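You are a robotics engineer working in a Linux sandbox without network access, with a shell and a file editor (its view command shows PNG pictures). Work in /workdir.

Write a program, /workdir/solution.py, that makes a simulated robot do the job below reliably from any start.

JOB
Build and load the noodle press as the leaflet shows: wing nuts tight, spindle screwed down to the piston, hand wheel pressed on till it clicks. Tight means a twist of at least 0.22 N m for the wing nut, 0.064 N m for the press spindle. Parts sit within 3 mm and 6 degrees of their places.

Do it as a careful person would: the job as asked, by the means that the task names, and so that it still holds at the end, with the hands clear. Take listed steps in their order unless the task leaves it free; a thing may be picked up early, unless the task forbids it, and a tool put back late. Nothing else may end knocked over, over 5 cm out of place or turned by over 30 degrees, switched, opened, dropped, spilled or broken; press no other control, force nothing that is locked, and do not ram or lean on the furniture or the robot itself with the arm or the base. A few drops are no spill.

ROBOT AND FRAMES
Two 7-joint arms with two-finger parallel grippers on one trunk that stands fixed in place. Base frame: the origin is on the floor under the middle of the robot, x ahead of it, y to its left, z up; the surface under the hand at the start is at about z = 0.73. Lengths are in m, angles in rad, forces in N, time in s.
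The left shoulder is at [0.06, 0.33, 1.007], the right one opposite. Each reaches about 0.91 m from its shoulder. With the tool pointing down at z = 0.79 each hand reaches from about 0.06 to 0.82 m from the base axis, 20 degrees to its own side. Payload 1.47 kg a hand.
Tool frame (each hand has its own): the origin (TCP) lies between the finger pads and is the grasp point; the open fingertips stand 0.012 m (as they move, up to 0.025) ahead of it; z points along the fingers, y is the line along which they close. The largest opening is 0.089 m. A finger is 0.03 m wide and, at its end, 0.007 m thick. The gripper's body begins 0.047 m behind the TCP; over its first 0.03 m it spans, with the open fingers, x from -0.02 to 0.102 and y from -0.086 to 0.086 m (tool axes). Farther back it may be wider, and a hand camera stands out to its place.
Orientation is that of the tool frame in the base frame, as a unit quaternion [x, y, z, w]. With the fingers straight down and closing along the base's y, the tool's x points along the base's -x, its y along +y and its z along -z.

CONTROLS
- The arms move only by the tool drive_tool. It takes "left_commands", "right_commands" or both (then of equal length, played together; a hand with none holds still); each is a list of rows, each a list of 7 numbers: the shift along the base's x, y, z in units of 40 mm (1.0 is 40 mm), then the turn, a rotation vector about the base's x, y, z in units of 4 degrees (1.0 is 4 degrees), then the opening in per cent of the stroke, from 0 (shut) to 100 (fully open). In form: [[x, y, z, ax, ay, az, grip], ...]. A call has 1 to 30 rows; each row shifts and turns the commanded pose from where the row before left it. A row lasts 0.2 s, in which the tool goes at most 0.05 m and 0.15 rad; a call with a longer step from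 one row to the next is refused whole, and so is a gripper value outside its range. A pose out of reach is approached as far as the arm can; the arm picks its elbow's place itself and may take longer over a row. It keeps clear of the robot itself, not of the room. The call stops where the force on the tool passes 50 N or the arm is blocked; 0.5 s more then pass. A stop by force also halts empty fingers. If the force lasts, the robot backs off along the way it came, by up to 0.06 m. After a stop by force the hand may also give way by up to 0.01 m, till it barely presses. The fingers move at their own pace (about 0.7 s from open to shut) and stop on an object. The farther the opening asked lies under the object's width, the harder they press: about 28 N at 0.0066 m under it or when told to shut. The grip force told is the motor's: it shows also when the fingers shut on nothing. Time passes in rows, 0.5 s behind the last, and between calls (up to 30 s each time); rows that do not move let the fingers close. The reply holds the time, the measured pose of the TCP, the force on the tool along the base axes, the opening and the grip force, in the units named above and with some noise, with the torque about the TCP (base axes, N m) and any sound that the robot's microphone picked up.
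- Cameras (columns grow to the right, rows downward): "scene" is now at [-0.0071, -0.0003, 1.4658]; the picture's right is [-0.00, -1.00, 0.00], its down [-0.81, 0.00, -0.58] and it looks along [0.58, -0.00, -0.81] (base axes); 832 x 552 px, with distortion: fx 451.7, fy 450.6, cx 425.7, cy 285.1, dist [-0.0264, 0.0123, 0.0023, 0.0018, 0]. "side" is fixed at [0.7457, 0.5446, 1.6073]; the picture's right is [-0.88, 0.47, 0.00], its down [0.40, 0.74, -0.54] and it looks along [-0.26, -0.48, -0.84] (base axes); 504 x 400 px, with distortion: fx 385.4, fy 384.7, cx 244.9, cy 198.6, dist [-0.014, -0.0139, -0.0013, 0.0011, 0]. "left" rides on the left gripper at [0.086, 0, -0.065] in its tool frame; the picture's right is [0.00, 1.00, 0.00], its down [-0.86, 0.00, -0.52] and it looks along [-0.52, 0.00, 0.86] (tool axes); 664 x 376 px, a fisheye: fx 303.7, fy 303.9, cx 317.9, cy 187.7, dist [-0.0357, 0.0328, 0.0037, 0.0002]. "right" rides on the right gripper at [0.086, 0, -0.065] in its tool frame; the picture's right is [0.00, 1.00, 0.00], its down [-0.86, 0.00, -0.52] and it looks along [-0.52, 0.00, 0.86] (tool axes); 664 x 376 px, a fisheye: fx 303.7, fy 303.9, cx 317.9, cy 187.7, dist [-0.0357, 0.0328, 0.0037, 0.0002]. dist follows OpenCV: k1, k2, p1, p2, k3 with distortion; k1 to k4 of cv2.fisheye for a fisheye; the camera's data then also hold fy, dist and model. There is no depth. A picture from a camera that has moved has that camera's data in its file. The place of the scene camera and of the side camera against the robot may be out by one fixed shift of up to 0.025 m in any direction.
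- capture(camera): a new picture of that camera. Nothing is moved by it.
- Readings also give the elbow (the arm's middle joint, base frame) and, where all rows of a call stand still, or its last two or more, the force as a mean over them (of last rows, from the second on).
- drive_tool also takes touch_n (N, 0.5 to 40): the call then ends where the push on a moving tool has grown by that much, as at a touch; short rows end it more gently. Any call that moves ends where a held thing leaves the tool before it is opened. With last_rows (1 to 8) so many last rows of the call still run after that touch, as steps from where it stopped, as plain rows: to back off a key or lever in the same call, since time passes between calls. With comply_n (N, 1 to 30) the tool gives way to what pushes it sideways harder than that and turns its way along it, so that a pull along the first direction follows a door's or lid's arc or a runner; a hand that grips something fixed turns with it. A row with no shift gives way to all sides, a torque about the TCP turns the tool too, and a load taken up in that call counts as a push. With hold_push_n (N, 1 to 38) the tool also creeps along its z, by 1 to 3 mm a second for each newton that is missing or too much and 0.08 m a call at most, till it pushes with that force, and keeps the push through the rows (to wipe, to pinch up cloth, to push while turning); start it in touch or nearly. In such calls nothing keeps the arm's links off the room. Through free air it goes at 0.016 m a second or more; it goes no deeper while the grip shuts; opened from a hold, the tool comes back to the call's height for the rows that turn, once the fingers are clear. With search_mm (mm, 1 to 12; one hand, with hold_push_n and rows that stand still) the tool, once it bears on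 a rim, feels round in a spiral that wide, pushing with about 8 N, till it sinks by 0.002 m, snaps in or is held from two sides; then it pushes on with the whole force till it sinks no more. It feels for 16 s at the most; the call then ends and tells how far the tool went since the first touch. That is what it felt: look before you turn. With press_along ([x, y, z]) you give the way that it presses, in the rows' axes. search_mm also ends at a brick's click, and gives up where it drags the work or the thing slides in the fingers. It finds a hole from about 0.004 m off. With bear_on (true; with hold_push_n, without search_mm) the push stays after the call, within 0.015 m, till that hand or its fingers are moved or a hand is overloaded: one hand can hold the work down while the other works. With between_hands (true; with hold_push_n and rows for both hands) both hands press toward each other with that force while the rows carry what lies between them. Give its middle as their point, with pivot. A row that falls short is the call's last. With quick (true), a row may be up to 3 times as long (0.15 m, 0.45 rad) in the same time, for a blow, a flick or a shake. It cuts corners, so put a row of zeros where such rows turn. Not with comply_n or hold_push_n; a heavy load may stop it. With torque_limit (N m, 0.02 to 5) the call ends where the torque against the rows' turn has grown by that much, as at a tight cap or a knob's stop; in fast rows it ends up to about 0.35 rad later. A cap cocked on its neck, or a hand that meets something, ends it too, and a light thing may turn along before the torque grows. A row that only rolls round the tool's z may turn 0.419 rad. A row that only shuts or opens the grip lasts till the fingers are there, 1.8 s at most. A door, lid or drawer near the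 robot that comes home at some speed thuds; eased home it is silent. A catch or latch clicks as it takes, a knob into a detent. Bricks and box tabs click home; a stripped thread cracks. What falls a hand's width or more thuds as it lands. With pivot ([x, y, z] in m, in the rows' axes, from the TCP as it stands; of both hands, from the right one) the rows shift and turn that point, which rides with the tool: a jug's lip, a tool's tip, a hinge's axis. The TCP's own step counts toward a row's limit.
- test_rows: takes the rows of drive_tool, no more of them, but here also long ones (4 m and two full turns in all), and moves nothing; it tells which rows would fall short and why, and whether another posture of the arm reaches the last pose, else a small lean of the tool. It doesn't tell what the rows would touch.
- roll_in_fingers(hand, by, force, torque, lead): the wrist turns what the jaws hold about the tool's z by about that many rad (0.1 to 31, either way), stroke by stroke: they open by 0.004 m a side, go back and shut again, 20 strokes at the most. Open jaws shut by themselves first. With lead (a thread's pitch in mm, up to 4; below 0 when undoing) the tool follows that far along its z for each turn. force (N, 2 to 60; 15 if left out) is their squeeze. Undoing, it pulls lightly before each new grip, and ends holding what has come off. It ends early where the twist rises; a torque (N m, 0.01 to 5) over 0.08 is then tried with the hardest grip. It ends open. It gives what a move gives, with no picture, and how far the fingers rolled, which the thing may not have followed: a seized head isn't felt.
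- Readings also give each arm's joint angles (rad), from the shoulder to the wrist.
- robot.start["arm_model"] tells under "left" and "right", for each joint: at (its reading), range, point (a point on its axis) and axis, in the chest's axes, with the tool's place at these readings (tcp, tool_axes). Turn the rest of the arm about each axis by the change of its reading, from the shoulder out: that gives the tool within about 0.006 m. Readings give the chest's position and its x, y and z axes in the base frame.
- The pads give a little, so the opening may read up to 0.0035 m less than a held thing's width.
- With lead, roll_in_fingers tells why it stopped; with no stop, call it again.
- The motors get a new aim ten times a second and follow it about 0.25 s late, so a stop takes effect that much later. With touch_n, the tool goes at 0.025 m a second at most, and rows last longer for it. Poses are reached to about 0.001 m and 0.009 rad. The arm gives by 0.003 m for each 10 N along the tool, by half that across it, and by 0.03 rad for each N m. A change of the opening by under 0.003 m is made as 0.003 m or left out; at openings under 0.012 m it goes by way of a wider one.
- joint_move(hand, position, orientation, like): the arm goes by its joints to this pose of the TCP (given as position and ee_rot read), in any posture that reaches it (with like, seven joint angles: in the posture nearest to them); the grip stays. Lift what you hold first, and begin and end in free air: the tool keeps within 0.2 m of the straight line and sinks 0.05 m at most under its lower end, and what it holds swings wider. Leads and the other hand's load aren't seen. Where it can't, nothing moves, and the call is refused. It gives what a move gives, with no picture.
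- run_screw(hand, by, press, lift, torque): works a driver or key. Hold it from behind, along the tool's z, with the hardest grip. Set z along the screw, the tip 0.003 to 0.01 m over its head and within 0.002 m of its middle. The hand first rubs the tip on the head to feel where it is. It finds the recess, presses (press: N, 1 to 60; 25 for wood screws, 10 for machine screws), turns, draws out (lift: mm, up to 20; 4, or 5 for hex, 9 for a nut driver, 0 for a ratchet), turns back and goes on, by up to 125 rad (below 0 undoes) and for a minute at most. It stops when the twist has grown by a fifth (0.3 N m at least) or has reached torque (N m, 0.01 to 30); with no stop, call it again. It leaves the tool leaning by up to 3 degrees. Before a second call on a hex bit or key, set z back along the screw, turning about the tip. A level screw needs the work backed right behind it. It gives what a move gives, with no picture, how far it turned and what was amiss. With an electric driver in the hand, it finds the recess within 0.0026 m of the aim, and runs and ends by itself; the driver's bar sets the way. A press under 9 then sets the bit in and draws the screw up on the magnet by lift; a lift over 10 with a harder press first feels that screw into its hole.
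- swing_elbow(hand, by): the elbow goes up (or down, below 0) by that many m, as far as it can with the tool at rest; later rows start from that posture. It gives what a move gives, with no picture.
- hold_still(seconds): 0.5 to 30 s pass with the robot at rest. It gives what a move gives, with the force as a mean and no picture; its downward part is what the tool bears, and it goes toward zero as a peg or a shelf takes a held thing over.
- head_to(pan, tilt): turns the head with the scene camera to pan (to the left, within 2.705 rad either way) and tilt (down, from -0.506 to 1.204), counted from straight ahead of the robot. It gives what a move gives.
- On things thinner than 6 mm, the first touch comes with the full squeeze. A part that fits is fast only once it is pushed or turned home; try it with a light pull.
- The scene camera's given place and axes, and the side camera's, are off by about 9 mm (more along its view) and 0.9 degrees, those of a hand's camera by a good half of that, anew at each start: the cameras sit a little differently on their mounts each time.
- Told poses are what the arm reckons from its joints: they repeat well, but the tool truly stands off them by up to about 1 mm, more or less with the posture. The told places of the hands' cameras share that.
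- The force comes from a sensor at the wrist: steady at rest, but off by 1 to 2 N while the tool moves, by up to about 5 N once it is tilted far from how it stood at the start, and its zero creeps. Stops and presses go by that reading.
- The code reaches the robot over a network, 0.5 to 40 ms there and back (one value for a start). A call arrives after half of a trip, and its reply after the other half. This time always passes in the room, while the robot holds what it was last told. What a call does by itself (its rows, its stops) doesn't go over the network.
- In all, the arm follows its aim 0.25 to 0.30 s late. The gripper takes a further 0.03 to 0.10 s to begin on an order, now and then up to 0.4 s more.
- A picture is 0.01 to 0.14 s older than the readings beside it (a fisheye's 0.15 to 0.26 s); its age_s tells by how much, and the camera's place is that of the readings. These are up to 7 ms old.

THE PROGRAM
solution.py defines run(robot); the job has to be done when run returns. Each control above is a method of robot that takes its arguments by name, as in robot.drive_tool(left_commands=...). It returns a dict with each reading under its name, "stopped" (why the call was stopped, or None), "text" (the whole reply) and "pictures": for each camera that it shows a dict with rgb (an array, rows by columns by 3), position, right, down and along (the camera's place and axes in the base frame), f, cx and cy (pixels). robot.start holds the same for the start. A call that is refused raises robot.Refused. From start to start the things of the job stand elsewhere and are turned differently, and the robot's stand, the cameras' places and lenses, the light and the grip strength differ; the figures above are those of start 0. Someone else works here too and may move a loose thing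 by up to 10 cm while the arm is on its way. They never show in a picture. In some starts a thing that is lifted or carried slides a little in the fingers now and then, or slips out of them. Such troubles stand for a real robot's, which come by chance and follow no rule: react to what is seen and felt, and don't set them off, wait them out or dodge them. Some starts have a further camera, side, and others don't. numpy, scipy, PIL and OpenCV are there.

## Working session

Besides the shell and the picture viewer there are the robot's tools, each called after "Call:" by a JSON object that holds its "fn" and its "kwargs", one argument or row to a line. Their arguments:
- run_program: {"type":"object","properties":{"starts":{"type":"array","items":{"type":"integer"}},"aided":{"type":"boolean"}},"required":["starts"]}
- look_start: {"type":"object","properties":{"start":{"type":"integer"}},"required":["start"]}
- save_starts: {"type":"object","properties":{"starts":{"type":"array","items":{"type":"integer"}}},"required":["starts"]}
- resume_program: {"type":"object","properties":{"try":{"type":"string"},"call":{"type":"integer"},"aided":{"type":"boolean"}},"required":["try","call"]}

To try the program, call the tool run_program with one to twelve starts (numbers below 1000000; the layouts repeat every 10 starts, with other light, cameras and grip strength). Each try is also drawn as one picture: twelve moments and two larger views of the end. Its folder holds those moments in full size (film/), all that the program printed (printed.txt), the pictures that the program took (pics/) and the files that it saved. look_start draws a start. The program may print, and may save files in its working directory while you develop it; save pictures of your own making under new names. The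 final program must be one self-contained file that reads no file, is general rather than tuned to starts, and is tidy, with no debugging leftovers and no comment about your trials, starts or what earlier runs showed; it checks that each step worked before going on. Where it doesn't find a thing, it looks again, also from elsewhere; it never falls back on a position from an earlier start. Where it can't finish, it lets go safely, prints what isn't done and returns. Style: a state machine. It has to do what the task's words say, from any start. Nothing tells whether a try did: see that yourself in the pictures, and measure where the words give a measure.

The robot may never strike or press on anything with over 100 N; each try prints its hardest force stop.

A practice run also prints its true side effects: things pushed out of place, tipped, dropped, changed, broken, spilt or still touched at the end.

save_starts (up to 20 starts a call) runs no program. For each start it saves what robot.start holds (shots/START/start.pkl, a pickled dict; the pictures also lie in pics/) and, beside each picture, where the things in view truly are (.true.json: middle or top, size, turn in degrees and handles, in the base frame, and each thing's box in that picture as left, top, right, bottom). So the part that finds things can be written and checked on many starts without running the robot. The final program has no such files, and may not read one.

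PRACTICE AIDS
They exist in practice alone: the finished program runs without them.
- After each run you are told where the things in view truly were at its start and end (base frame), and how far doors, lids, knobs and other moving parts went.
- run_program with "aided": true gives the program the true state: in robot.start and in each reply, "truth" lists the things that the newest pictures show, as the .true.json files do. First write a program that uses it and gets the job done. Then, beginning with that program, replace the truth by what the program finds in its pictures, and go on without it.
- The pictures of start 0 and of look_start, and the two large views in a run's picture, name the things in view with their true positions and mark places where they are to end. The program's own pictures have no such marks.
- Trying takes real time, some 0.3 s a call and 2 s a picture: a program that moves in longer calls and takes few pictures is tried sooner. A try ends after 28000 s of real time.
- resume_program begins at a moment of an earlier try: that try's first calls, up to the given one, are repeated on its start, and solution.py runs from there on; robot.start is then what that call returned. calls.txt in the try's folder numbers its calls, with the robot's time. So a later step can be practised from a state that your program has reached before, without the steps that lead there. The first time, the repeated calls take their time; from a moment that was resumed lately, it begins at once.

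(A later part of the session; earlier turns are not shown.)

```bash
cd /workdir && cat src/30_view.py src/40_mount.py src/50_find.py
```

```text
# ---------------------------------------------------------------- pictures

SHADES = np.float32([[1 / 3, 1 / 3, 1 / 3], [1, -1, 0], [0, 1, -1]])


def sampled(image, pixels):
    flat = pixels.reshape(-1, 2).astype(np.float32)
    padded = np.resize(flat, (-(-len(flat) // 1024), 1024, 2))
    values = cv2.remap(image, padded, None, cv2.INTER_LINEAR, borderMode=cv2.BORDER_REPLICATE)
    return values.reshape(-1, *image.shape[2:])[:len(flat)].reshape(*pixels.shape[:-1], *image.shape[2:]).astype(np.float32)


def as_bytes(*shares):
    return (255 * np.dstack(shares) + 0.5).astype(np.uint8)


def camera_axes(picture):
    return Rotation.from_matrix(np.column_stack([picture["right"], picture["down"], picture["along"]])).as_matrix()


class View:
    """One picture of a hand camera, with the hand's pose and opening when it was taken."""

    def __init__(self, picture, tool, opening, mount):
        self.pose = frame(tool[:3, 3], camera_axes(picture)) @ mount
        self.tool, self.opening = tool, opening
        self.focal = np.array([picture["f"], picture["fy"]])
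        self.centre = np.array([picture["cx"], picture["cy"]])
        self.lens = np.r_[np.asarray(picture["dist"])[::-1], 1.0]
        self.rgb = np.asarray(picture["rgb"])
        smooth = cv2.GaussianBlur(self.rgb.astype(np.float32), (0, 0), 0.8)
        dx, dy = (cv2.Sobel(smooth, cv2.CV_32F, *order, scale=1 / 8) for order in ((1, 0), (0, 1)))
        tensor = np.dstack([(dx * dx).sum(2), (dx * dy).sum(2), (dy * dy).sum(2), (0.025 * (smooth.mean(2) + 40)) ** 2])
        self.tensor = (tensor * np.minimum(8, 32000 / (tensor[..., 0] + tensor[..., 2] + 1))[..., None]).round().astype(np.int16)
        self.smooth = smooth.round().astype(np.uint8)
        self.open_sky = self.unmasked()

    @property
    def eye(self):
        return self.pose[:3, 3]

    def table(self):
        """The colour of the bare table in this picture."""
        pixels = self.project(grid(spaced(0.25, 0.78, 0.008), spaced(-0.4, 0.45, 0.008), [TABLE]))
        colours = sampled(self.smooth, pixels[self.covers(pixels)])
        wooden = (colours[:, 0] > 1.1 * colours[:, 2]) & (colours[:, 0] > 0.9 * colours[:, 1]) & (colours[:, 1] > 60)
        return np.median(colours[wooden], 0) if wooden.sum() > 50 else np.array([165.0, 148.0, 115.0])

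    def tint(self, colours):
        """For each colour: its brightness, red over green and green over blue, as logarithms against the table's."""
        return np.log((colours + np.float32(8)) / np.float32(self.table + 8)) @ SHADES.T

    def outline(self, things, wanted=lambda solid: True):
        """1 where the wanted solids of the things lie in the picture."""
        mask = np.zeros(self.rgb.shape[:2], np.uint8)
        for thing in things:
            for solid in filter(wanted, thing.shape.solids):
                pixels = self.project(carry(thing.pose, solid.patches))
                for spot in pixels.round().astype(np.int32):
                    cv2.fillConvexPoly(mask, cv2.convexHull(spot), 1)
        return cv2.dilate(mask, np.ones((5, 5)))

    def hide(self, thing):
        self.open_sky = self.open_sky * (1 - self.outline([thing]))

    def project(self, points):
        eye, axes, lens, focal, centre = (values.astype(points.dtype) for values in
                                          (self.eye, self.pose[:3, :3], self.lens, self.focal, self.centre))
        local = (points - eye) @ axes
        across = np.hypot(local[..., 0], local[..., 1]) + 1e-12
        angle = np.minimum(np.arctan2(across, local[..., 2]), 1.5)
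        return local[..., :2] * (angle * np.polyval(lens, angle * angle) / across)[..., None] * focal + centre

    def rays(self, pixels):
        """Unit directions in the camera's own axes."""
        flat = (pixels - self.centre) / self.focal
        bent = np.linalg.norm(flat, axis=1) + 1e-12
        angle = bent
        for _ in range(8):
            angle = bent / np.polyval(self.lens, angle * angle)
        return np.column_stack([flat * (np.sin(angle) / bent)[:, None], np.cos(angle)])

    def unmasked(self):
        """1 where the picture shows the room, 0 on the fingers and outside the lens's circle."""
        mask = np.zeros(self.rgb.shape[:2], np.uint8)
        cv2.circle(mask, tuple(int(c) for c in self.centre), int(1.03 * self.focal[0]), 1, -1)
        mask[:2] = mask[-2:] = mask[:, :2] = mask[:, -2:] = 0
        for solid in finger_shape(round(1000 * self.opening)).solids:
            outline = cv2.convexHull(self.project(carry(self.tool, solid.edges()[:, :3])).astype(np.int32))
            cv2.fillConvexPoly(mask, outline, 0)
        return cv2.erode(mask, np.ones((5, 5)))

    def covers(self, pixels):
        return sampled(self.open_sky, pixels) > 0.5

    def nearness(self, points, distance):
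        """A weight for each point: 1 up to the distance from the camera, falling quickly beyond."""
        away = points - np.float32(self.eye)
        return np.minimum(distance ** 2 / np.einsum("...i,...i", away, away), 1) ** 2


class Edges:
    """The visible edges of a shape in one view, each with the picture's edges that lie across it."""

    def __init__(self, view, shape, pose, others, reach, held=False):
        local = shape.edges(carry(np.linalg.inv(pose), view.eye))
        points, tangents = carry(pose, local[:, :3]), local[:, 3:] @ pose[:3, :3].T
        pixels = view.project(points)
        along = view.project(points + 1e-4 * tangents) - pixels
        scale = np.linalg.norm(view.focal) / np.sqrt(2) / np.linalg.norm(points - view.eye, axis=1)
        length = np.linalg.norm(along, axis=1)
        seen = (length > 0.25e-4 * scale) & (view.covers(pixels) | held)
        blockers = [(shape, pose), *others] + [(finger_shape(round(1000 * view.opening)), view.tool)] * held
        for blocker, where in blockers:
            seen[seen] = ~blocker.hides(where, points[seen], view.eye - 0.03 * (view.eye - pose[:3, 3]))
        self.view, self.points, self.pixels, self.scale = view, points[seen], pixels[seen], scale[seen]
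        self.normals = along[seen, ::-1] * (1, -1) / length[seen, None]
        moved = np.stack([view.project(self.points + 1e-4 * axis) - self.pixels for axis in np.eye(3)], 1)
        self.slopes = (moved * self.normals[:, None]).sum(2) / 1e-4
        self.offsets, self.weights = self.crossings(int(reach * scale.max()) + 4) if seen.any() else [np.zeros((0, 6))] * 2

    def crossings(self, span):
        """Offsets (pixels) and weights of the six clearest picture edges along each normal."""
        steps = np.arange(-span, span + 1)
        xx, xy, yy, noise = np.moveaxis(
            sampled(self.view.tensor, self.pixels[:, None] + steps[:, None] * self.normals[:, None]), 2, 0)
        nx, ny = self.normals[:, :1], self.normals[:, 1:]
        energy = np.maximum(xx * nx * nx + 2 * xy * nx * ny + yy * ny * ny, 0)
        clarity = np.maximum(2 * energy - xx - yy, 0) / (xx + yy + 3 * noise)
        before, here, after = (np.sqrt(energy[:, k:len(steps) - 2 + k]) for k in range(3))
        weights = clarity[:, 1:-1] * ((here > before) & (here >= after))
        offsets = steps[1:-1] + np.clip(0.5 * (after - before) / np.maximum(2 * here - before - after, 1e-6), -0.5, 0.5)
        best = np.argsort(-weights, axis=1)[:, :6]
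        return np.take_along_axis(offsets, best, 1), np.take_along_axis(weights, best, 1)

    def jacobian(self, origin):
        """How each edge moves across itself, in pixels, as the shape shifts and turns about the origin."""
        return np.hstack([self.slopes, np.cross(self.points - origin, self.slopes)])


def agreement(offsets, weights, moves, blur):
    return weights * np.exp(-0.5 * ((offsets - moves[..., None]) / blur) ** 2)


def aligned(jacobian, offsets, weights, start, stiffness, blurs):
    """The parameters that lay the model's edges on the picture's, by soft matching with a shrinking blur."""
    step = start
    for blur in blurs:
        match = agreement(offsets, weights, jacobian @ step, blur)
        total = match.sum(1)
        target, trust = (match * offsets).sum(1) / (total + 1e-9), total / (total + 0.15)
        step = np.linalg.solve(jacobian.T @ (jacobian * trust[:, None]) + np.diag(stiffness), jacobian.T @ (trust * target))
    return step


ON_TABLE = np.eye(6)[[0, 1, 5]]
SLIDING = np.eye(6)[:2]
SHIFTING = np.eye(6)[:3]
UPRIGHT = np.eye(6)[[0, 1, 2, 5]]
FREE = np.eye(6)


def fit(shape, pose, views, freedoms, reach, others=(), held=False):
    """The pose, within reach of the given one, whose edges match the views best, and the share that match."""
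    score, turning = 0.0, np.abs(freedoms[:, 3:]).sum(1) > 0
    for scan in (reach, 0.0015, 0.0):
        edges = [Edges(view, shape, pose, others, scan, held) for view in views]
        offsets, weights = np.vstack([e.offsets for e in edges]), np.vstack([e.weights for e in edges])
        if len(offsets) < 12:
            return pose, 0.0
        jacobian = np.vstack([e.jacobian(pose[:3, 3]) for e in edges]) @ freedoms.T
        step = np.zeros(len(freedoms))
        if scan > 0.0015:
            pitch = max(0.0007, scan / 8)
            trials = grid(*[spaced(-scan, scan, pitch)] * 2)
            few = slice(None, None, 1 + len(offsets) // 400)
            blur = max(1.0, 0.6 * pitch * np.concatenate([e.scale for e in edges]).mean())
            trials = np.pad(trials, ((0, 0), (0, len(freedoms) - 2)))
            spread = np.where(turning, scan / shape.radius, scan) / 2
            for narrowing in (1.0, 0.5, 0.25, 0.0) if len(freedoms) > 2 else (0.0,):
                scores = agreement(offsets[few], weights[few], trials @ jacobian[few].T, blur).max(2).mean(1)
                leaders = trials[np.argsort(-scores)[:10]]
                trials = np.vstack([leaders, np.repeat(leaders, 25, 0) + narrowing * spread * noise(250, len(freedoms))])
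            step = leaders[0]
        stiffness = np.where(turning, 1 / 0.1 ** 2, 1 / 0.003 ** 2)
        step = aligned(jacobian, offsets, weights, step, stiffness, [2.0] * 4 + [1.4] * 4 + [1.0] * 5 if scan else [0.9] * 5)
        pose = twisted(pose, step @ freedoms)
        score = float(agreement(offsets, weights, jacobian @ step, 1.0).max(1).mean())
    return pose, score


# ---------------------------------------------------------------- how a camera sits on its mount

def matched_rays(views):
    """For each spot that two views both show: the two views' numbers and their rays toward it."""
    sift = cv2.SIFT_create(contrastThreshold=0.02, enable_precise_upscale=True)
    found = [sift.detectAndCompute(cv2.cvtColor(v.rgb, cv2.COLOR_RGB2GRAY), v.open_sky) for v in views]
    rays = [view.rays(cv2.KeyPoint_convert(spots)) for view, (spots, _) in zip(views, found)]
    pairs = [(i, j, rays[i][best.queryIdx], rays[j][best.trainIdx])
             for i, j in itertools.combinations(range(len(views)), 2)
             for best, second in cv2.BFMatcher().knnMatch(found[i][1], found[j][1], k=2)
             if best.distance < 0.75 * second.distance]
    return [np.array(column) for column in zip(*pairs)]


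def mount_error(views):
    """The correction to the camera's pose that makes the rays of its views meet."""
    first, second, first_rays, second_rays = matched_rays(views)
    told = np.array([view.pose for view in views])

    def misses(twist):
        poses = told @ twisted(np.eye(4), twist)
        a = np.einsum("nij,nj->ni", poses[first, :3, :3], first_rays)
        b = np.einsum("nij,nj->ni", poses[second, :3, :3], second_rays)
        between = poses[second, :3, 3] - poses[first, :3, 3]
        spread = np.sqrt((np.cross(a, between) ** 2 + np.cross(b, between) ** 2).sum(1))
        return views[0].focal[0] * (np.cross(a, b) * between).sum(1) / spread

    twist = np.zeros(6)
    for gate, scale in ((25, 3), (5, 1), (2.5, 0.5)):
        kept = np.abs(misses(twist)) < gate
        twist = least_squares(lambda x: misses(x)[kept], twist, loss="cauchy", f_scale=scale, x_scale=1e-3).x
    return twisted(np.eye(4), twist)


def landmarks(views):
    """The points of the room on which two views agree."""
    first, second, first_rays, second_rays = matched_rays(views)
    poses = np.array([view.pose for view in views])
    a = np.einsum("nij,nj->ni", poses[first, :3, :3], first_rays)
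    b = np.einsum("nij,nj->ni", poses[second, :3, :3], second_rays)
    between, normal = poses[second, :3, 3] - poses[first, :3, 3], np.cross(a, b)
    sine = np.linalg.norm(normal, axis=1) + 1e-9
    depth = (np.cross(between, b) * normal).sum(1) / sine ** 2
    good = (np.abs((between * normal).sum(1)) < 0.002 * sine) & (depth > 0) & (sine > 0.17)
    return (poses[first, :3, 3] + depth[:, None] * a)[good]


def find_leaflet(views):
    """The leaflet is the sloping plane that holds the most landmarks."""
    points = landmarks(views)
    points = points[(points[:, 2] > TABLE + 0.025) & (np.abs(points[:, 1]) < 0.42)]
    samples = points[RANDOM.integers(len(points), size=(300, 3))]
    normals = np.cross(samples[:, 1] - samples[:, 0], samples[:, 2] - samples[:, 0])
    normals /= np.linalg.norm(normals, axis=1, keepdims=True) + 1e-12
    near = np.abs(points @ normals.T - (samples[:, 0] * normals).sum(1)) < 0.002
    points = points[near[:, (near.sum(0) * (np.abs(normals[:, 2]) > 0.2)).argmax()]]
    points = points[cKDTree(points).query(points, 12)[0][:, -1] < 0.025]
    middle = points.mean(0)
    normal = np.linalg.svd(points - middle, full_matrices=False)[2][2]
    normal *= np.sign(normal[0])
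    pose = standing(middle[0], middle[1], TABLE, np.degrees(np.arctan2(normal[1], normal[0])))
    across = (points - middle) @ pose[:3, 1]
    foot = (middle[2] - TABLE) * normal[2] / np.linalg.norm(normal[:2])
    return Thing("leaflet", pose @ frame((foot, (across.min() + across.max()) / 2, 0)))


# ---------------------------------------------------------------- finding things

CHART_STEP = 0.0015
WORK_AREA = ((0.19, 0.96), (-0.54, 0.54))


class Chart:
    """Where the views agree on edges in level planes over an area, and the circles that these edges form."""

    def __init__(self, views, area):
        self.views, self.area = views, area
        self.xs, self.ys = (np.arange(*span, CHART_STEP) for span in area)
        self.planes = {}

    def plane(self, height):
        """Each edge as a complex number: its clearness, at twice the angle of its normal."""
        level = round(height / 0.002)
        if level not in self.planes:
            self.planes[level] = np.vstack([self.strip(self.xs[first:first + 120], level * 0.002)
                                            for first in range(0, len(self.xs), 120)])
        return self.planes[level]

    def strip(self, xs, height):
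        points = grid(xs, self.ys, [height]).reshape(len(xs), len(self.ys), 3).astype(np.float32)
        total, weights = 0, 0.05
        for view in self.views:
            pixels = view.project(points)
            flat = sampled(view.smooth, pixels)
            dx, dy = (cv2.Sobel(flat, cv2.CV_32F, *order, scale=1 / 8) for order in ((0, 1), (1, 0)))
            xx, xy, yy = (np.einsum("ijk,ijk->ij", a, b) for a, b in ((dx, dx), (dx, dy), (dy, dy)))
            noise = (0.025 * (flat.sum(2) / 3 + 40)) ** 2
            weight = view.covers(pixels) * view.nearness(points, 0.25)
            total, weights = total + weight * (xx - yy + 2j * xy) / (xx + yy + 3 * noise), weights + weight
        return total / weights

    def circles(self, tube, floor, count):
        """The likeliest places of the tube's top face."""
        plane = self.plane(floor + tube.high)
        span = int(tube.outer / CHART_STEP) + 3
        offsets = (np.arange(-span, span + 1)[:, None] + 1j * np.arange(-span, span + 1)) * CHART_STEP
        band = sum(np.exp(-0.5 * ((abs(offsets) - r) / (0.5 * CHART_STEP)) ** 2) for r in (tube.outer, tube.inner) if r)
        kernel = band / band.sum() * np.exp(2j * np.angle(offsets))
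        response = sum(cv2.filter2D(part(plane), -1, part(kernel)) for part in (np.real, np.imag))
        peaks = np.argwhere(response == cv2.dilate(response, np.ones((9, 9))))
        peaks = peaks[np.argsort(-response[tuple(peaks.T)])[:count]]
        return [np.array([self.xs[i], self.ys[j], floor]) for i, j in peaks]

    def headings(self, shape, place):
        """The shape with its first solid at the place, turned so that its top edges fit best."""
        poses = [standing(*place, yaw) @ frame(-shape.solids[0].centre) for yaw in np.arange(0, 360, 1.0)]
        edges = shape.fixed_edges[(shape.fixed_edges[:, 5] == 0) & (abs(shape.fixed_edges[:, 2] - EYE) < 0.003)]
        plane = self.plane(place[2] + EYE)

        def likeness(pose):
            i, j = np.round((carry(pose, edges[:, :3])[:, :2] - (self.xs[0], self.ys[0])) / CHART_STEP).astype(int).T
            tangents = edges[:, 3:] @ pose[:2, :3].T @ (1, 1j)
            return -np.real(plane[i.clip(0, len(self.xs) - 1), j.clip(0, len(self.ys) - 1)] * tangents.conj() ** 2).sum()

        return max(poses, key=likeness)


def best_views(views, thing, count=6):
    points = thing.skin[::17]
    seeing = [view for view in views if view.covers(view.project(points)).mean() > 0.15]
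    return sorted(seeing, key=lambda view: np.linalg.norm(view.eye - thing.middle))[:count]


def colour_match(thing, views, others=()):
    """How well the thing's main colour is shown where it is thought to be, from 0 to 1."""
    shape, colour = thing.shape, thing.shape.solids[0].colour
    points = thing.skin[shape.colours == colour]
    points = points[::1 + len(points) // 400]
    shown = []
    for view in views:
        pixels = view.project(points)
        seen = view.covers(pixels)
        for blocker in (thing, *others):
            seen[seen] = ~blocker.shape.hides(blocker.pose, points[seen], view.eye)
        shown.extend(view.tint(sampled(view.smooth, pixels)[seen]))
    return float(likeness(np.median(shown, 0), colour)) if len(shown) > 5 else 0.0


def lines(ring, cup, view):
    """Whether the view shows the ring's colour rather than the cup's where the ring should lie in it."""
    points = ring.skin[ring.shape.skin[:, 2] > ring.shape.high[2] - 0.0005]
    pixels = view.project(points)
    tints = view.tint(sampled(view.smooth, pixels)[view.covers(pixels) & ~cup.shape.hides(cup.pose, points, view.eye)])
    own, other = (likeness(tints, thing.shape.solids[0].colour) for thing in (ring, cup))
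    return len(tints) > 10 and (own > other).mean() > 0.38


class Tinge:
    """Where the views show one colour that the known things do not account for."""

    def __init__(self, views, colour, known):
        def alike(solid):
            return likeness(np.array(TINTS[solid.colour][0]), colour) > 0.1

        self.views = views
        self.maps = [as_bytes(likeness(view.tint(view.smooth), colour) * open_sky, open_sky)
                     for view in views for open_sky in [view.open_sky * (1 - view.outline(known, alike))]]

    def at(self, points):
        points, total = np.float32(points), np.tile(np.float32((0, 0.03)), (len(points), 1))
        for view, shown in zip(self.views, self.maps):
            total += view.nearness(points, 0.3)[:, None] * sampled(shown, view.project(points)) / 255
        return (total[:, 0] / total[:, 1]) ** 2

    def spots(self, area, count):
        """The middles of the clearest small patches of the colour."""
        axes = [np.arange(*span, 0.004) for span in area] + [TABLE + np.array([0.01, 0.025, 0.04])]
        points = grid(*axes).reshape(*map(len, axes), 3)
        tinge = self.at(points.reshape(-1, 3)).reshape(points.shape[:3])
        contrast = cv2.GaussianBlur(tinge, (0, 0), 1.5) - 1.5 * cv2.GaussianBlur(tinge, (0, 0), 8)
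        best = contrast.max(2)
        peaks = np.argwhere(best == cv2.dilate(best, np.ones((11, 11))))
        return [points[i, j, 0] for i, j in peaks[np.argsort(-best[tuple(peaks.T)])[:count]]]

    def pose_near(self, shape, spot, upright):
        """The pose near the spot in which the shape is filled with the colour and the air around it is not."""
        span, step = shape.radius + 0.03, 0.002
        axes = [np.arange(c - span, c + span, step) for c in spot[:2]] + [np.arange(TABLE - step, TABLE + 0.08, step)]
        volume = self.at(grid(*axes)).reshape(*map(len, axes))
        inside, around = (RANDOM.permutation(points)[:80] - shape.middle for points in (shape.skin, shape.halo))
        probes, signs = np.vstack([0.85 * inside, around]), np.r_[np.ones(len(inside)), -0.6 * np.ones(len(around))]
        free = np.array([0, 0, 1.0]) if upright else np.ones(3)
        turns = Rotation.from_rotvec(3 * free * noise(4000, 3))
        places = spot + shape.radius / 3 * noise(4000, 3)
        for spread in (0.005, 0.003, 0.002, 0.001, 0.0):
            points = np.float32(probes) @ np.float32(turns.inv().as_matrix())
            resting = TABLE - points[:, :len(inside), 2].min(1) / 0.85
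            places[:, 2] = TABLE + shape.middle[2] if upright else np.maximum(places[:, 2], resting)
            points += (places - [axis[0] for axis in axes])[:, None]
            cells = [(points[..., k] / step + 0.5).astype(np.int16).clip(0, len(axes[k]) - 1) for k in range(3)]
            scores = volume[tuple(cells)] @ signs
            leaders = np.argsort(-scores)[:60]
            kin = np.repeat(leaders, 25)
            turns = Rotation.from_rotvec(spread / shape.radius * 1.5 * free * noise(len(kin), 3)) * turns[kin]
            places = places[kin] + spread * noise(len(kin), 3)
        return frame(places[0], turns[0].as_matrix()) @ frame(-shape.middle)


def fitted(thing, views, known, reach, freedoms=None, least_colour=0.0):
    """The thing at the pose near its own that the views bear out best, with a score for edges and colour together."""
    if freedoms is None:
        freedoms = FREE if tilt_of(thing.pose) > 5 or thing.kind == "spindle" else SLIDING if thing.shape.round else ON_TABLE
    others = [other for other in known if other is not thing and other.kind != "leaflet"]
    views = best_views(views, thing)
    if not views:
        return replace(thing, score=0.0)
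    pose, score = fit(thing.shape, thing.pose, views, freedoms, reach, [(other.shape, other.pose) for other in others])
    moved = replace(thing, pose=pose)
    moved.score = score * np.clip(2 * colour_match(moved, views, others), least_colour, 1) ** 0.5
    return moved


def tracked(thing, views, known, reach, freedoms=None):
    """As fitted, for a thing that is known to be about there: the hand's shadow may have changed its colour."""
    return fitted(thing, views, known, reach, freedoms, least_colour=0.6)


def plausible(thing, known):
    """Whether the thing would rest steadily, without sharing its room with the table or with a known thing."""
    skin = thing.skin
    near = [other for other in known if np.linalg.norm(other.middle - thing.middle) < other.shape.radius + thing.shape.radius]
    borne = np.any([skin[:, 2] < TABLE + 0.0035] + [other.holds(skin, 0.0035) for other in near], 0)
    if not borne.any() or skin[:, 2].min() < TABLE - 0.004:
        return False
    steady = cv2.pointPolygonTest(cv2.convexHull(np.float32(skin[borne, :2])), skin[:, :2].mean(0), True) > -0.005
    return steady and not any(o.holds(skin, -0.0015).mean() > 0.04 or o.holds(skin, 0.001).mean() > 0.4 for o in near)


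def by_rims(kind, chart, known):
    """Upright candidates, from the circles of their top faces."""
    shape = SHAPES[kind]
    floors = [TABLE, TABLE + RIB] if kind == "seal" else [TABLE]
    places = [place for floor in floors for place in chart.circles(shape.solids[0], floor, 14 if kind == "base" else 9)]
    poses = [frame(place) if shape.round else chart.headings(shape, place) for place in places]
    return [fitted(Thing(kind, pose), chart.views, known, 0.003) for pose in poses]


def tipped(thing, views, known):
    """The best of the poses that are found by tipping a lying thing about either of its ends."""
    for height, angle in 2 * list(itertools.product((0.8, 0.3), (-0.7, -0.4, -0.15, 0.15, 0.4, 0.7))):
        level = np.cross(UP, thing.pose[:3, 2]) + 0.05 * noise(3)
        hinge = frame(carry(thing.pose, height * thing.shape.high[2] * UP))
        pose = twisted(hinge, np.r_[0, 0, 0, angle * level / np.linalg.norm(level)]) @ np.linalg.inv(hinge) @ thing.pose
        other = fitted(replace(thing, pose=pose), views, known, 0.005, FREE)
        thing = max(thing, other, key=lambda thing: thing.score + 0.1 * plausible(thing, known))
    return thing


def by_colour(kind, views, area, known, upright):
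    """Candidates from patches of the thing's colour, upright or lying any way."""
    shape = SHAPES[kind]
    tinge = Tinge(views, shape.solids[0].colour, known)
    found = [fitted(Thing(kind, tinge.pose_near(shape, spot, upright)), views, known, 0.005, None if upright else FREE)
             for spot in tinge.spots(area, 6)]
    return found if upright else [tipped(thing, views, known) for thing in sorted(found, key=lambda thing: -thing.score)[:3]]


def find(kind, count, chart, known):
    """Up to so many things of the kind in the chart's area, besides the known ones."""
    ways = [lambda: by_rims(kind, chart, known),
            lambda: by_colour(kind, chart.views, chart.area, known, True),
            lambda: by_colour(kind, chart.views, chart.area, known, False)]
    found = []
    for way in ways[{"wing nut": 1, "dough": 1, "spindle": 2}.get(kind, 0):]:
        for thing in sorted(way() if len(found) < count else [], key=lambda thing: -thing.score):
            if len(found) < count and thing.score > sure(kind) and plausible(thing, known + found):
                found.append(thing)
    return found


def sure(kind):
    """The score from which a thing counts as seen."""
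    return 0.25 if kind in ("dough", "spindle", "wing nut") else 0.36


def find_clutter(views, known):
    """Points on the edges of things that are not part of the job: no view shows them empty, most show an edge."""
    maps = []
    for view in views:
        tint = view.tint(view.smooth)
        bare = np.maximum(likeness(tint, "table"), likeness(tint, "side table")) > 0.15
        empty = np.maximum(cv2.erode(bare.astype(np.uint8), np.ones((5, 5))), view.outline(known))
        edged = view.tensor[..., 0] + view.tensor[..., 2] > 4 * view.tensor[..., 3]
        maps.append(np.dstack([empty, edged, np.ones_like(empty)]) * view.open_sky[..., None])
    found = []
    for height in TABLE + np.arange(0.008, 0.14, 0.004):
        points = np.float32(grid(spaced(0.28, 0.92, 0.004), spaced(-0.62, 0.62, 0.004), [height]))
        votes = np.zeros((len(points), 2), np.float32)
        for view, shown in zip(views, maps):
            if len(points):
                shown = sampled(shown, view.project(points))
                points, votes = points[shown[:, 0] < 0.5], (votes + shown[:, 1:])[shown[:, 0] < 0.5]
        found.append(points[(votes[:, 1] > 3.5) & (votes[:, 0] > 0.85 * votes[:, 1])])
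    return np.vstack(found)
```

```bash
cd /workdir && cat t20.py && cat mock.py && cat devtail.py
```

```text
# t20.py layouts : plans for overturned parts
from vis import *
np.set_printoptions(precision=1,suppress=True)
class R:
    start=pickle.load(open('shots/0/start.pkl','rb')); start.setdefault('text',''); Refused=KeyError
def desc(arm,t):
    p=arm.posture(t); return f"sw{np.degrees(np.linalg.norm(p[3:6])):.0f} r{np.degrees(p[6]):.0f} s{arm.stretch(t):.3f} b{arm.bend(t):.2f}"
only=[a for a in sys.argv[1:] if not a.isdigit()] or ['bowl','copper die','sieve','brass die','wing nut','wheel']
for i in [int(a) for a in sys.argv[1:] if a.isdigit()]:
    d=pickle.load(open(f'tmp/pre_{i}.pkl','rb')); J=Job(R); B=J.bench; B.things=[Thing(k,p) for k,p in d['things']]; B.clutter=d['clutter']
    done=set()
    while J.remaining:
        st=J.step; th=min(B.loose(st.kind),key=lambda t:gap(t.pose,B.place(st)))
        if st.kind in only and st.kind not in done:
            done.add(st.kind)
            th.pose=standing(*th.middle[:2],TABLE,37*i)@resting(th.shape,*((125,90) if st.kind=="wing nut" else (180,0)))
            for k in range(3):
                t0=time.time()
                try: J.choose()
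                except Trouble as e: print(i,st.kind,'NONE',th.middle.round(3).tolist(),round(tilt_of(th.pose)),f'{time.time()-t0:.0f}s',flush=True); break
                p=J.plan; g=p.grasp.pose; tip=carry(g,(0,0,fingertip(p.grasp.width))); z=g[:3,2]
                print(f"{i} {p.thing.kind:10s} tilt {tilt_of(p.thing.pose):.0f}->{tilt_of(p.leave.part):.0f} {'F' if p.seat.final else 'P' if p.seat.on_press else 'S'} {p.arm.name[0]} {p.cost:.1f} ({p.grasp.cost:.1f} {p.take.cost:.1f} {p.leave.cost:.1f}) w{p.grasp.width*1e3:.0f} lean {np.degrees(np.arctan2(-z[0],-z[2])):.0f} tip {(tip*1e3).round()} drop {p.leave.drop*1e3:.0f} | {desc(p.arm,p.take.part@g)} | {desc(p.arm,p.leave.part@g)} {time.time()-t0:.0f}s",flush=True)
                if p.seat.final: break
                p.thing.pose=p.leave.part
        th.pose=B.place(st); B.built.append(th); J.begin_step()
# mock.py layouts... : the state machine against a kinematic stand-in (no pictures)
import glob,pickle,sys,time,traceback
exec(''.join(open(f).read() for f in sorted(glob.glob('/workdir/src/*.py'))))
class Fake:
    class Refused(Exception): pass
    def __init__(s):
        s.start=pickle.load(open('shots/0/start.pkl','rb')); s.r=dict(s.start); s.t=0; s.tz=0
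        s.p={h:frame(s.r[h+'_position'],Rotation.from_quat(s.r[h+'_ee_rot']).as_matrix()) for h in('left','right')}
    def drive_tool(s,left_commands=None,right_commands=None,**o):
        h='left' if left_commands else 'right'; rows=left_commands or right_commands; stopped=None; text=''; arm=J.arms[h=='right']
        for r in rows:
            d=np.array(r[:3])*.04; w=np.radians(np.array(r[3:6])*4)
            roll=np.linalg.norm(np.cross(w,s.p[h][:3,2]))<0.01 and np.linalg.norm(d)<0.002
            assert np.linalg.norm(d)<=0.05 and np.linalg.norm(w)<=(0.419 if roll else 0.15),(d,w)
            s.p[h]=twisted(s.p[h],np.r_[d,w]); s.t+=0.2*max(1,np.linalg.norm(d)/0.005 if 'touch_n' in o else 1)
            if arm.stretch(s.p[h])>0.649: print('  STRETCH',J.now,arm.stretch(s.p[h]))
            if 'torque_limit' in o:
                if J.turned>THREADS[J.step.kind].whole: stopped='torque'; break
            elif J.now=='tighten' and np.linalg.norm(w)>0: s.tz+=0.05
        if J.now!='tighten': s.tz=0
        if J.now=='press' and 'touch_n' in o: text='heard: snap'; s.p[h][2,3]+=0.030; stopped='force on the tool'
        s.t+=0.5; w=r[6]*0.00089; f=0
        if J.plan and w<J.plan.grasp.width-0.001: w,f=J.plan.grasp.shut or J.plan.grasp.width,28
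        q=list(s.r[h+'_joint angles']); q[2]=0; q[6]=arm.side*arm.posture(s.p[h])[6]
        if abs(q[6])>3.0: print('  ROLL',J.now,q[6])
        s.r=dict(s.r,**{h+'_position':s.p[h][:3,3].tolist(),h+'_ee_rot':Rotation.from_matrix(s.p[h][:3,:3]).as_quat(),h+'_width':w,h+'_finger_force':f,h+'_torque':[0,0,s.tz],h+'_joint angles':q},stopped=stopped,text=text)
        return s.r
    def joint_move(s,**k): return s.r
    swing_elbow=joint_move
class V:
    def __init__(s,arm): s.tool=arm.pose
    def hide(s,t): pass
Arm.look=lambda s:V(s)
def fitted(thing,*a,**k): return replace(thing,score=0.7)
def fit(shape,pose,*a,**k): return pose,0.7
lines=lambda *a:True
Bench.take_stock=lambda *a:None
for n in 'survey choose approach take carry align insert release check recover search give_up finish screw tighten press loosen wipe divert'.split():
    def w(n=n,f=getattr(Job,n)):
        def g(s): s.now=n; return f(s)
        return g
    setattr(Job,n,w())
Job.survey=lambda s:s.give_up
for i in map(int,sys.argv[1:]):
    t0=time.time(); F=Fake(); J=Job(F); d=pickle.load(open(f'tmp/pre_{i}.pkl','rb')); J.bench.things=[Thing(k,p) for k,p in d['things']]; J.bench.clutter=d['clutter']
    try: J.run(J.choose)
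    except Exception: traceback.print_exc()
    print(i,'built',len(J.bench.built),'sim',round(F.t),'cpu',round(time.time()-t0),flush=True)


# ================= DEV
import pickle, time, traceback, os
np.set_printoptions(precision=2, suppress=True, linewidth=200)
cv2.setNumThreads(1)
import ctypes
    for _f in ('scipy_openblas_set_num_threads64_', 'scipy_openblas_set_num_threads', 'openblas_set_num_threads'):
        if hasattr(ctypes.CDLL(_l), _f): getattr(ctypes.CDLL(_l), _f)(1)
LOG = open('log.txt', 'w', buffering=1)
def log(*a): LOG.write(' '.join(map(str, a)) + '\n')
class Proxy:
    def __init__(s, r, n=0): s.r = r; s.n = n; s.start = dict(r.start, pictures=pickle.load(open('/workdir/shots/0/start.pkl', 'rb'))['pictures']) if RESUME else r.start; s.Refused = r.Refused; s.t = r.start['time']; s.truth = None
    def __getattr__(s, name):
        if name.startswith('__'): raise AttributeError(name)
        f = getattr(s.r, name)
        def call(**k):
            s.n += 1
            try: r = f(**k)
            except s.Refused as e: log(f'  #{s.n} {name} REFUSED', e); raise
            h = k.get('hand') or ('left' if 'left_commands' in k else 'right')
            if name == 'capture': log(f'  #{s.n} capture'); s.truth = r.get('truth')
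            elif name == 'test_rows': log(f'  #{s.n} test', r['text'][:300].replace('\n', ' '))
            else:
                s.t = r['time']
                extra = [l for l in r['text'].split('\n') if not l.startswith(('left_', 'right_', 'time', 'chest', 'head', 'stopped')) and 'joints allow' not in l]
                o = {a: b for a, b in k.items() if not a.endswith('commands')}
                log(f"  #{s.n} t{r['time']:.0f} {'' if name == 'drive_tool' else name} {h[0]} n{len(k.get(h + '_commands', []))} {o or ''}", r[h + '_position'], 'F', r.get(h + '_mean force', r[h + '_contact_force']), 'T', r[h + '_torque'], 'w', r[h + '_width'], r[h + '_finger_force'], 'q', np.degrees(np.array(r[h + '_joint angles'])[[0, 1, 2, 4, 6]]).round().astype(int), (r['stopped'] or '')[:70], *extra)
            return r
        return call
LOOKS = []
TN = {'noodle press base':'base','noodle bowl':'bowl','bamboo sieve':'sieve','ring yoke':'yoke','press bridge':'bridge','red seal':'seal','brass barrel':'barrel','rice dough':'dough','wooden piston':'piston'}
_look = Arm.look
def look(self):
    v = _look(self); v.n = self.robot.n; T = self.robot.truth
    LOOKS.append(dict(n=v.n, arm=self.name, tool=v.tool, opening=v.opening, mount=self.mount, state=getattr(JOB, 'now', ''), kind=JOB.plan and JOB.plan.thing.kind, held=None if JOB.held is None else JOB.held.copy(), things=[(t.kind, t.pose.copy()) for t in JOB.bench.things], truth=T))
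    if T and JOB.plan and JOB.now not in ('search', 'survey', 'approach'):
        th = JOB.plan.thing if JOB.held is None else JOB.in_hand
        ds = [(np.array(t['centre']) - th.middle) * 1e3 for t in (T['things'] if isinstance(T, dict) else T) if TN.get(t['name'], t['name']) == th.kind and 'centre' in t]
        if ds: log('    truth-belief', min(ds, key=np.linalg.norm).round(1))
    return v
Arm.look = look
_fitted = fitted
def fitted(thing, views, known, reach, freedoms=None, least_colour=0.0):
    r = _fitted(thing, views, known, reach, freedoms, least_colour)
    if JOB.now not in ('survey', 'search') or (JOB.plan and thing is JOB.plan.thing): log(f'    fit {thing.kind} {r.score:.2f} d', (r.pose[:3, 3] - thing.pose[:3, 3]) * 1e3, 'rot', Rotation.from_matrix(r.pose[:3, :3] @ thing.pose[:3, :3].T).as_rotvec(degrees=True), 'at', r.pose[:3, 3].round(4).tolist())
    return r
_sight_hold = Job.sight_hold
def sight_hold(self, view, held, reach):
    r = _sight_hold(self, view, held, reach)
    log(f'    inhand {r.kind} {reach} {r.score:.2f} d', (r.pose[:3, 3] - held[:3, 3]) * 1e3, 'rot', Rotation.from_matrix(r.pose[:3, :3] @ held[:3, :3].T).as_rotvec(degrees=True))
    return r
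Job.sight_hold = sight_hold
def desc(arm, t):
    p = arm.posture(t); return f"sw{np.degrees(np.linalg.norm(p[3:6])):.0f} r{np.degrees(p[6]):.0f} s{arm.stretch(t):.3f} b{arm.bend(t):.2f}"
def snapshot(job):
    B = job.bench
    return dict(things=[(t.kind, t.pose) for t in B.things], clutter=B.clutter, placed=[B.things.index(t) for t in B.built], fastened=job.fastened, mounts=[a.mount for a in job.arms], aims=[a.aim for a in job.arms], openings=[a.opening for a in job.arms], n=job.robot.n)
def restore(job, d):
    B = job.bench; B.things = [Thing(k, p) for k, p in d['things']]; B.clutter = d['clutter']; B.built = [B.things[i] for i in d.get('placed', [])]
    job.fastened = d.get('fastened', False); job.robot.n = d.get('n', 0)
    for a, m in zip(job.arms, d['mounts']): a.mount = m
    for a, aim, o in zip(job.arms, d.get('aims', []), d.get('openings', [])): a.aim, a.opening = aim, o
SNAPS = []
def wrap(name):
    f = getattr(Job, name)
    def g(self):
        self.now = name; t0 = time.process_time(); n0 = self.robot.n; done = len(self.bench.built)
        if name == 'choose':
            SNAPS.append(snapshot(self)); save()
            if done >= STOP or self.robot.t - self.robot.start['time'] > TMAX: return self.finish
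        log(f'{name} [{done}] {self.step.kind} #{self.robot.n}')
        try: r = f(self)
        except Trouble as e: log('  TROUBLE', e); raise
        if name == 'choose' and self.plan:
            p = self.plan; G = p.grasp.pose; tip = carry(G, (0, 0, fingertip(p.grasp.width))); z = G[:3, 2]
            log(f"  PLAN {p.thing.kind} {'F' if p.seat.final else 'P' if p.seat.on_press else 'S'} {p.arm.name} cost {p.cost:.1f} ({p.grasp.cost:.1f} {p.take.cost:.1f} {p.leave.cost:.1f}) w {p.grasp.width} lean {np.degrees(np.arctan2(-z[0],-z[2])):.0f}/{np.degrees(np.arcsin(z[1])):.0f} tip {(tip*1e3).round()} drop {p.leave.drop} | {desc(p.arm,p.take.part@G)} | {desc(p.arm,p.leave.part@G)} cpu {time.process_time()-t0:.1f}")
        if name in ('insert', 'screw', 'tighten'):
            d = (self.in_hand.pose - self.plan.leave.part)[:3, 3] * 1e3
            log(f'    height {self.plan.thing.kind}{"" if name == "insert" else " " + name} {d[2]:.1f} drop {self.plan.leave.drop*1e3} off', d[:2], 'calls', self.robot.n - n0, 'offset', np.array(self.bench.offset(self.in_hand, self.step)) * (1e3, 1e3, 1))
        if name in ('survey', 'search'): log('  found', [(t.kind, 'MISSING' if t.missing else '', t.middle.round(3).tolist(), round(tilt_of(t.pose))) for t in self.bench.things if name == 'survey' or t.missing or t is self.plan.thing], f'cpu {time.process_time()-t0:.1f}')
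        return r
    g.__name__ = name
    setattr(Job, name, g)
for _n in STATES:
    if hasattr(Job, _n): wrap(_n)
def save(): pickle.dump(dict(snaps=SNAPS, looks=LOOKS), open('dev.pkl', 'wb'))
def which(robot):
    import glob
    P = {int(f.split('/')[-2]): pickle.load(open(f, 'rb'))['pictures']['scene']['position'] for f in glob.glob('/workdir/shots/*/start.pkl')}
    return min(P, key=lambda k: np.abs(np.subtract(P[k], robot.start['pictures']['scene']['position'])).sum())
def print(*a): log('PRINT', *a)
def run(robot):
    import builtins
    log(os.getcwd())
    global JOB
    JOB = job = Job(Proxy(robot)); job.now = ''
    try:
        state = None
        if PRELOAD:
            job.k = which(robot); restore(job, pickle.load(open(f'/workdir/tmp/pre_{job.k}.pkl', 'rb'))); state = job.choose
        job.steps = [s for s in job.steps if s.kind not in SKIP]
        if RESUME:
            ds = [d for f in RESUME for d in pickle.load(open(f'/workdir/runs/{f}/dev.pkl', 'rb'))['snaps']]
            d = min(ds, key=lambda d: sum(np.abs(a.pose - aim).sum() for a, aim in zip(job.arms, d['aims'])))
            restore(job, d); state = job.choose
        EXPERIMENT(job, state) if EXPERIMENT else job.run(state)
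    except Exception:
        traceback.print_exc(file=LOG); builtins.print(traceback.format_exc()[-600:])
    save(); builtins.print('done', len(job.bench.built), 't', job.robot.t, 'cpu', round(time.process_time()), 'MB', __import__('resource').getrusage(0).ru_maxrss // 1024)
```

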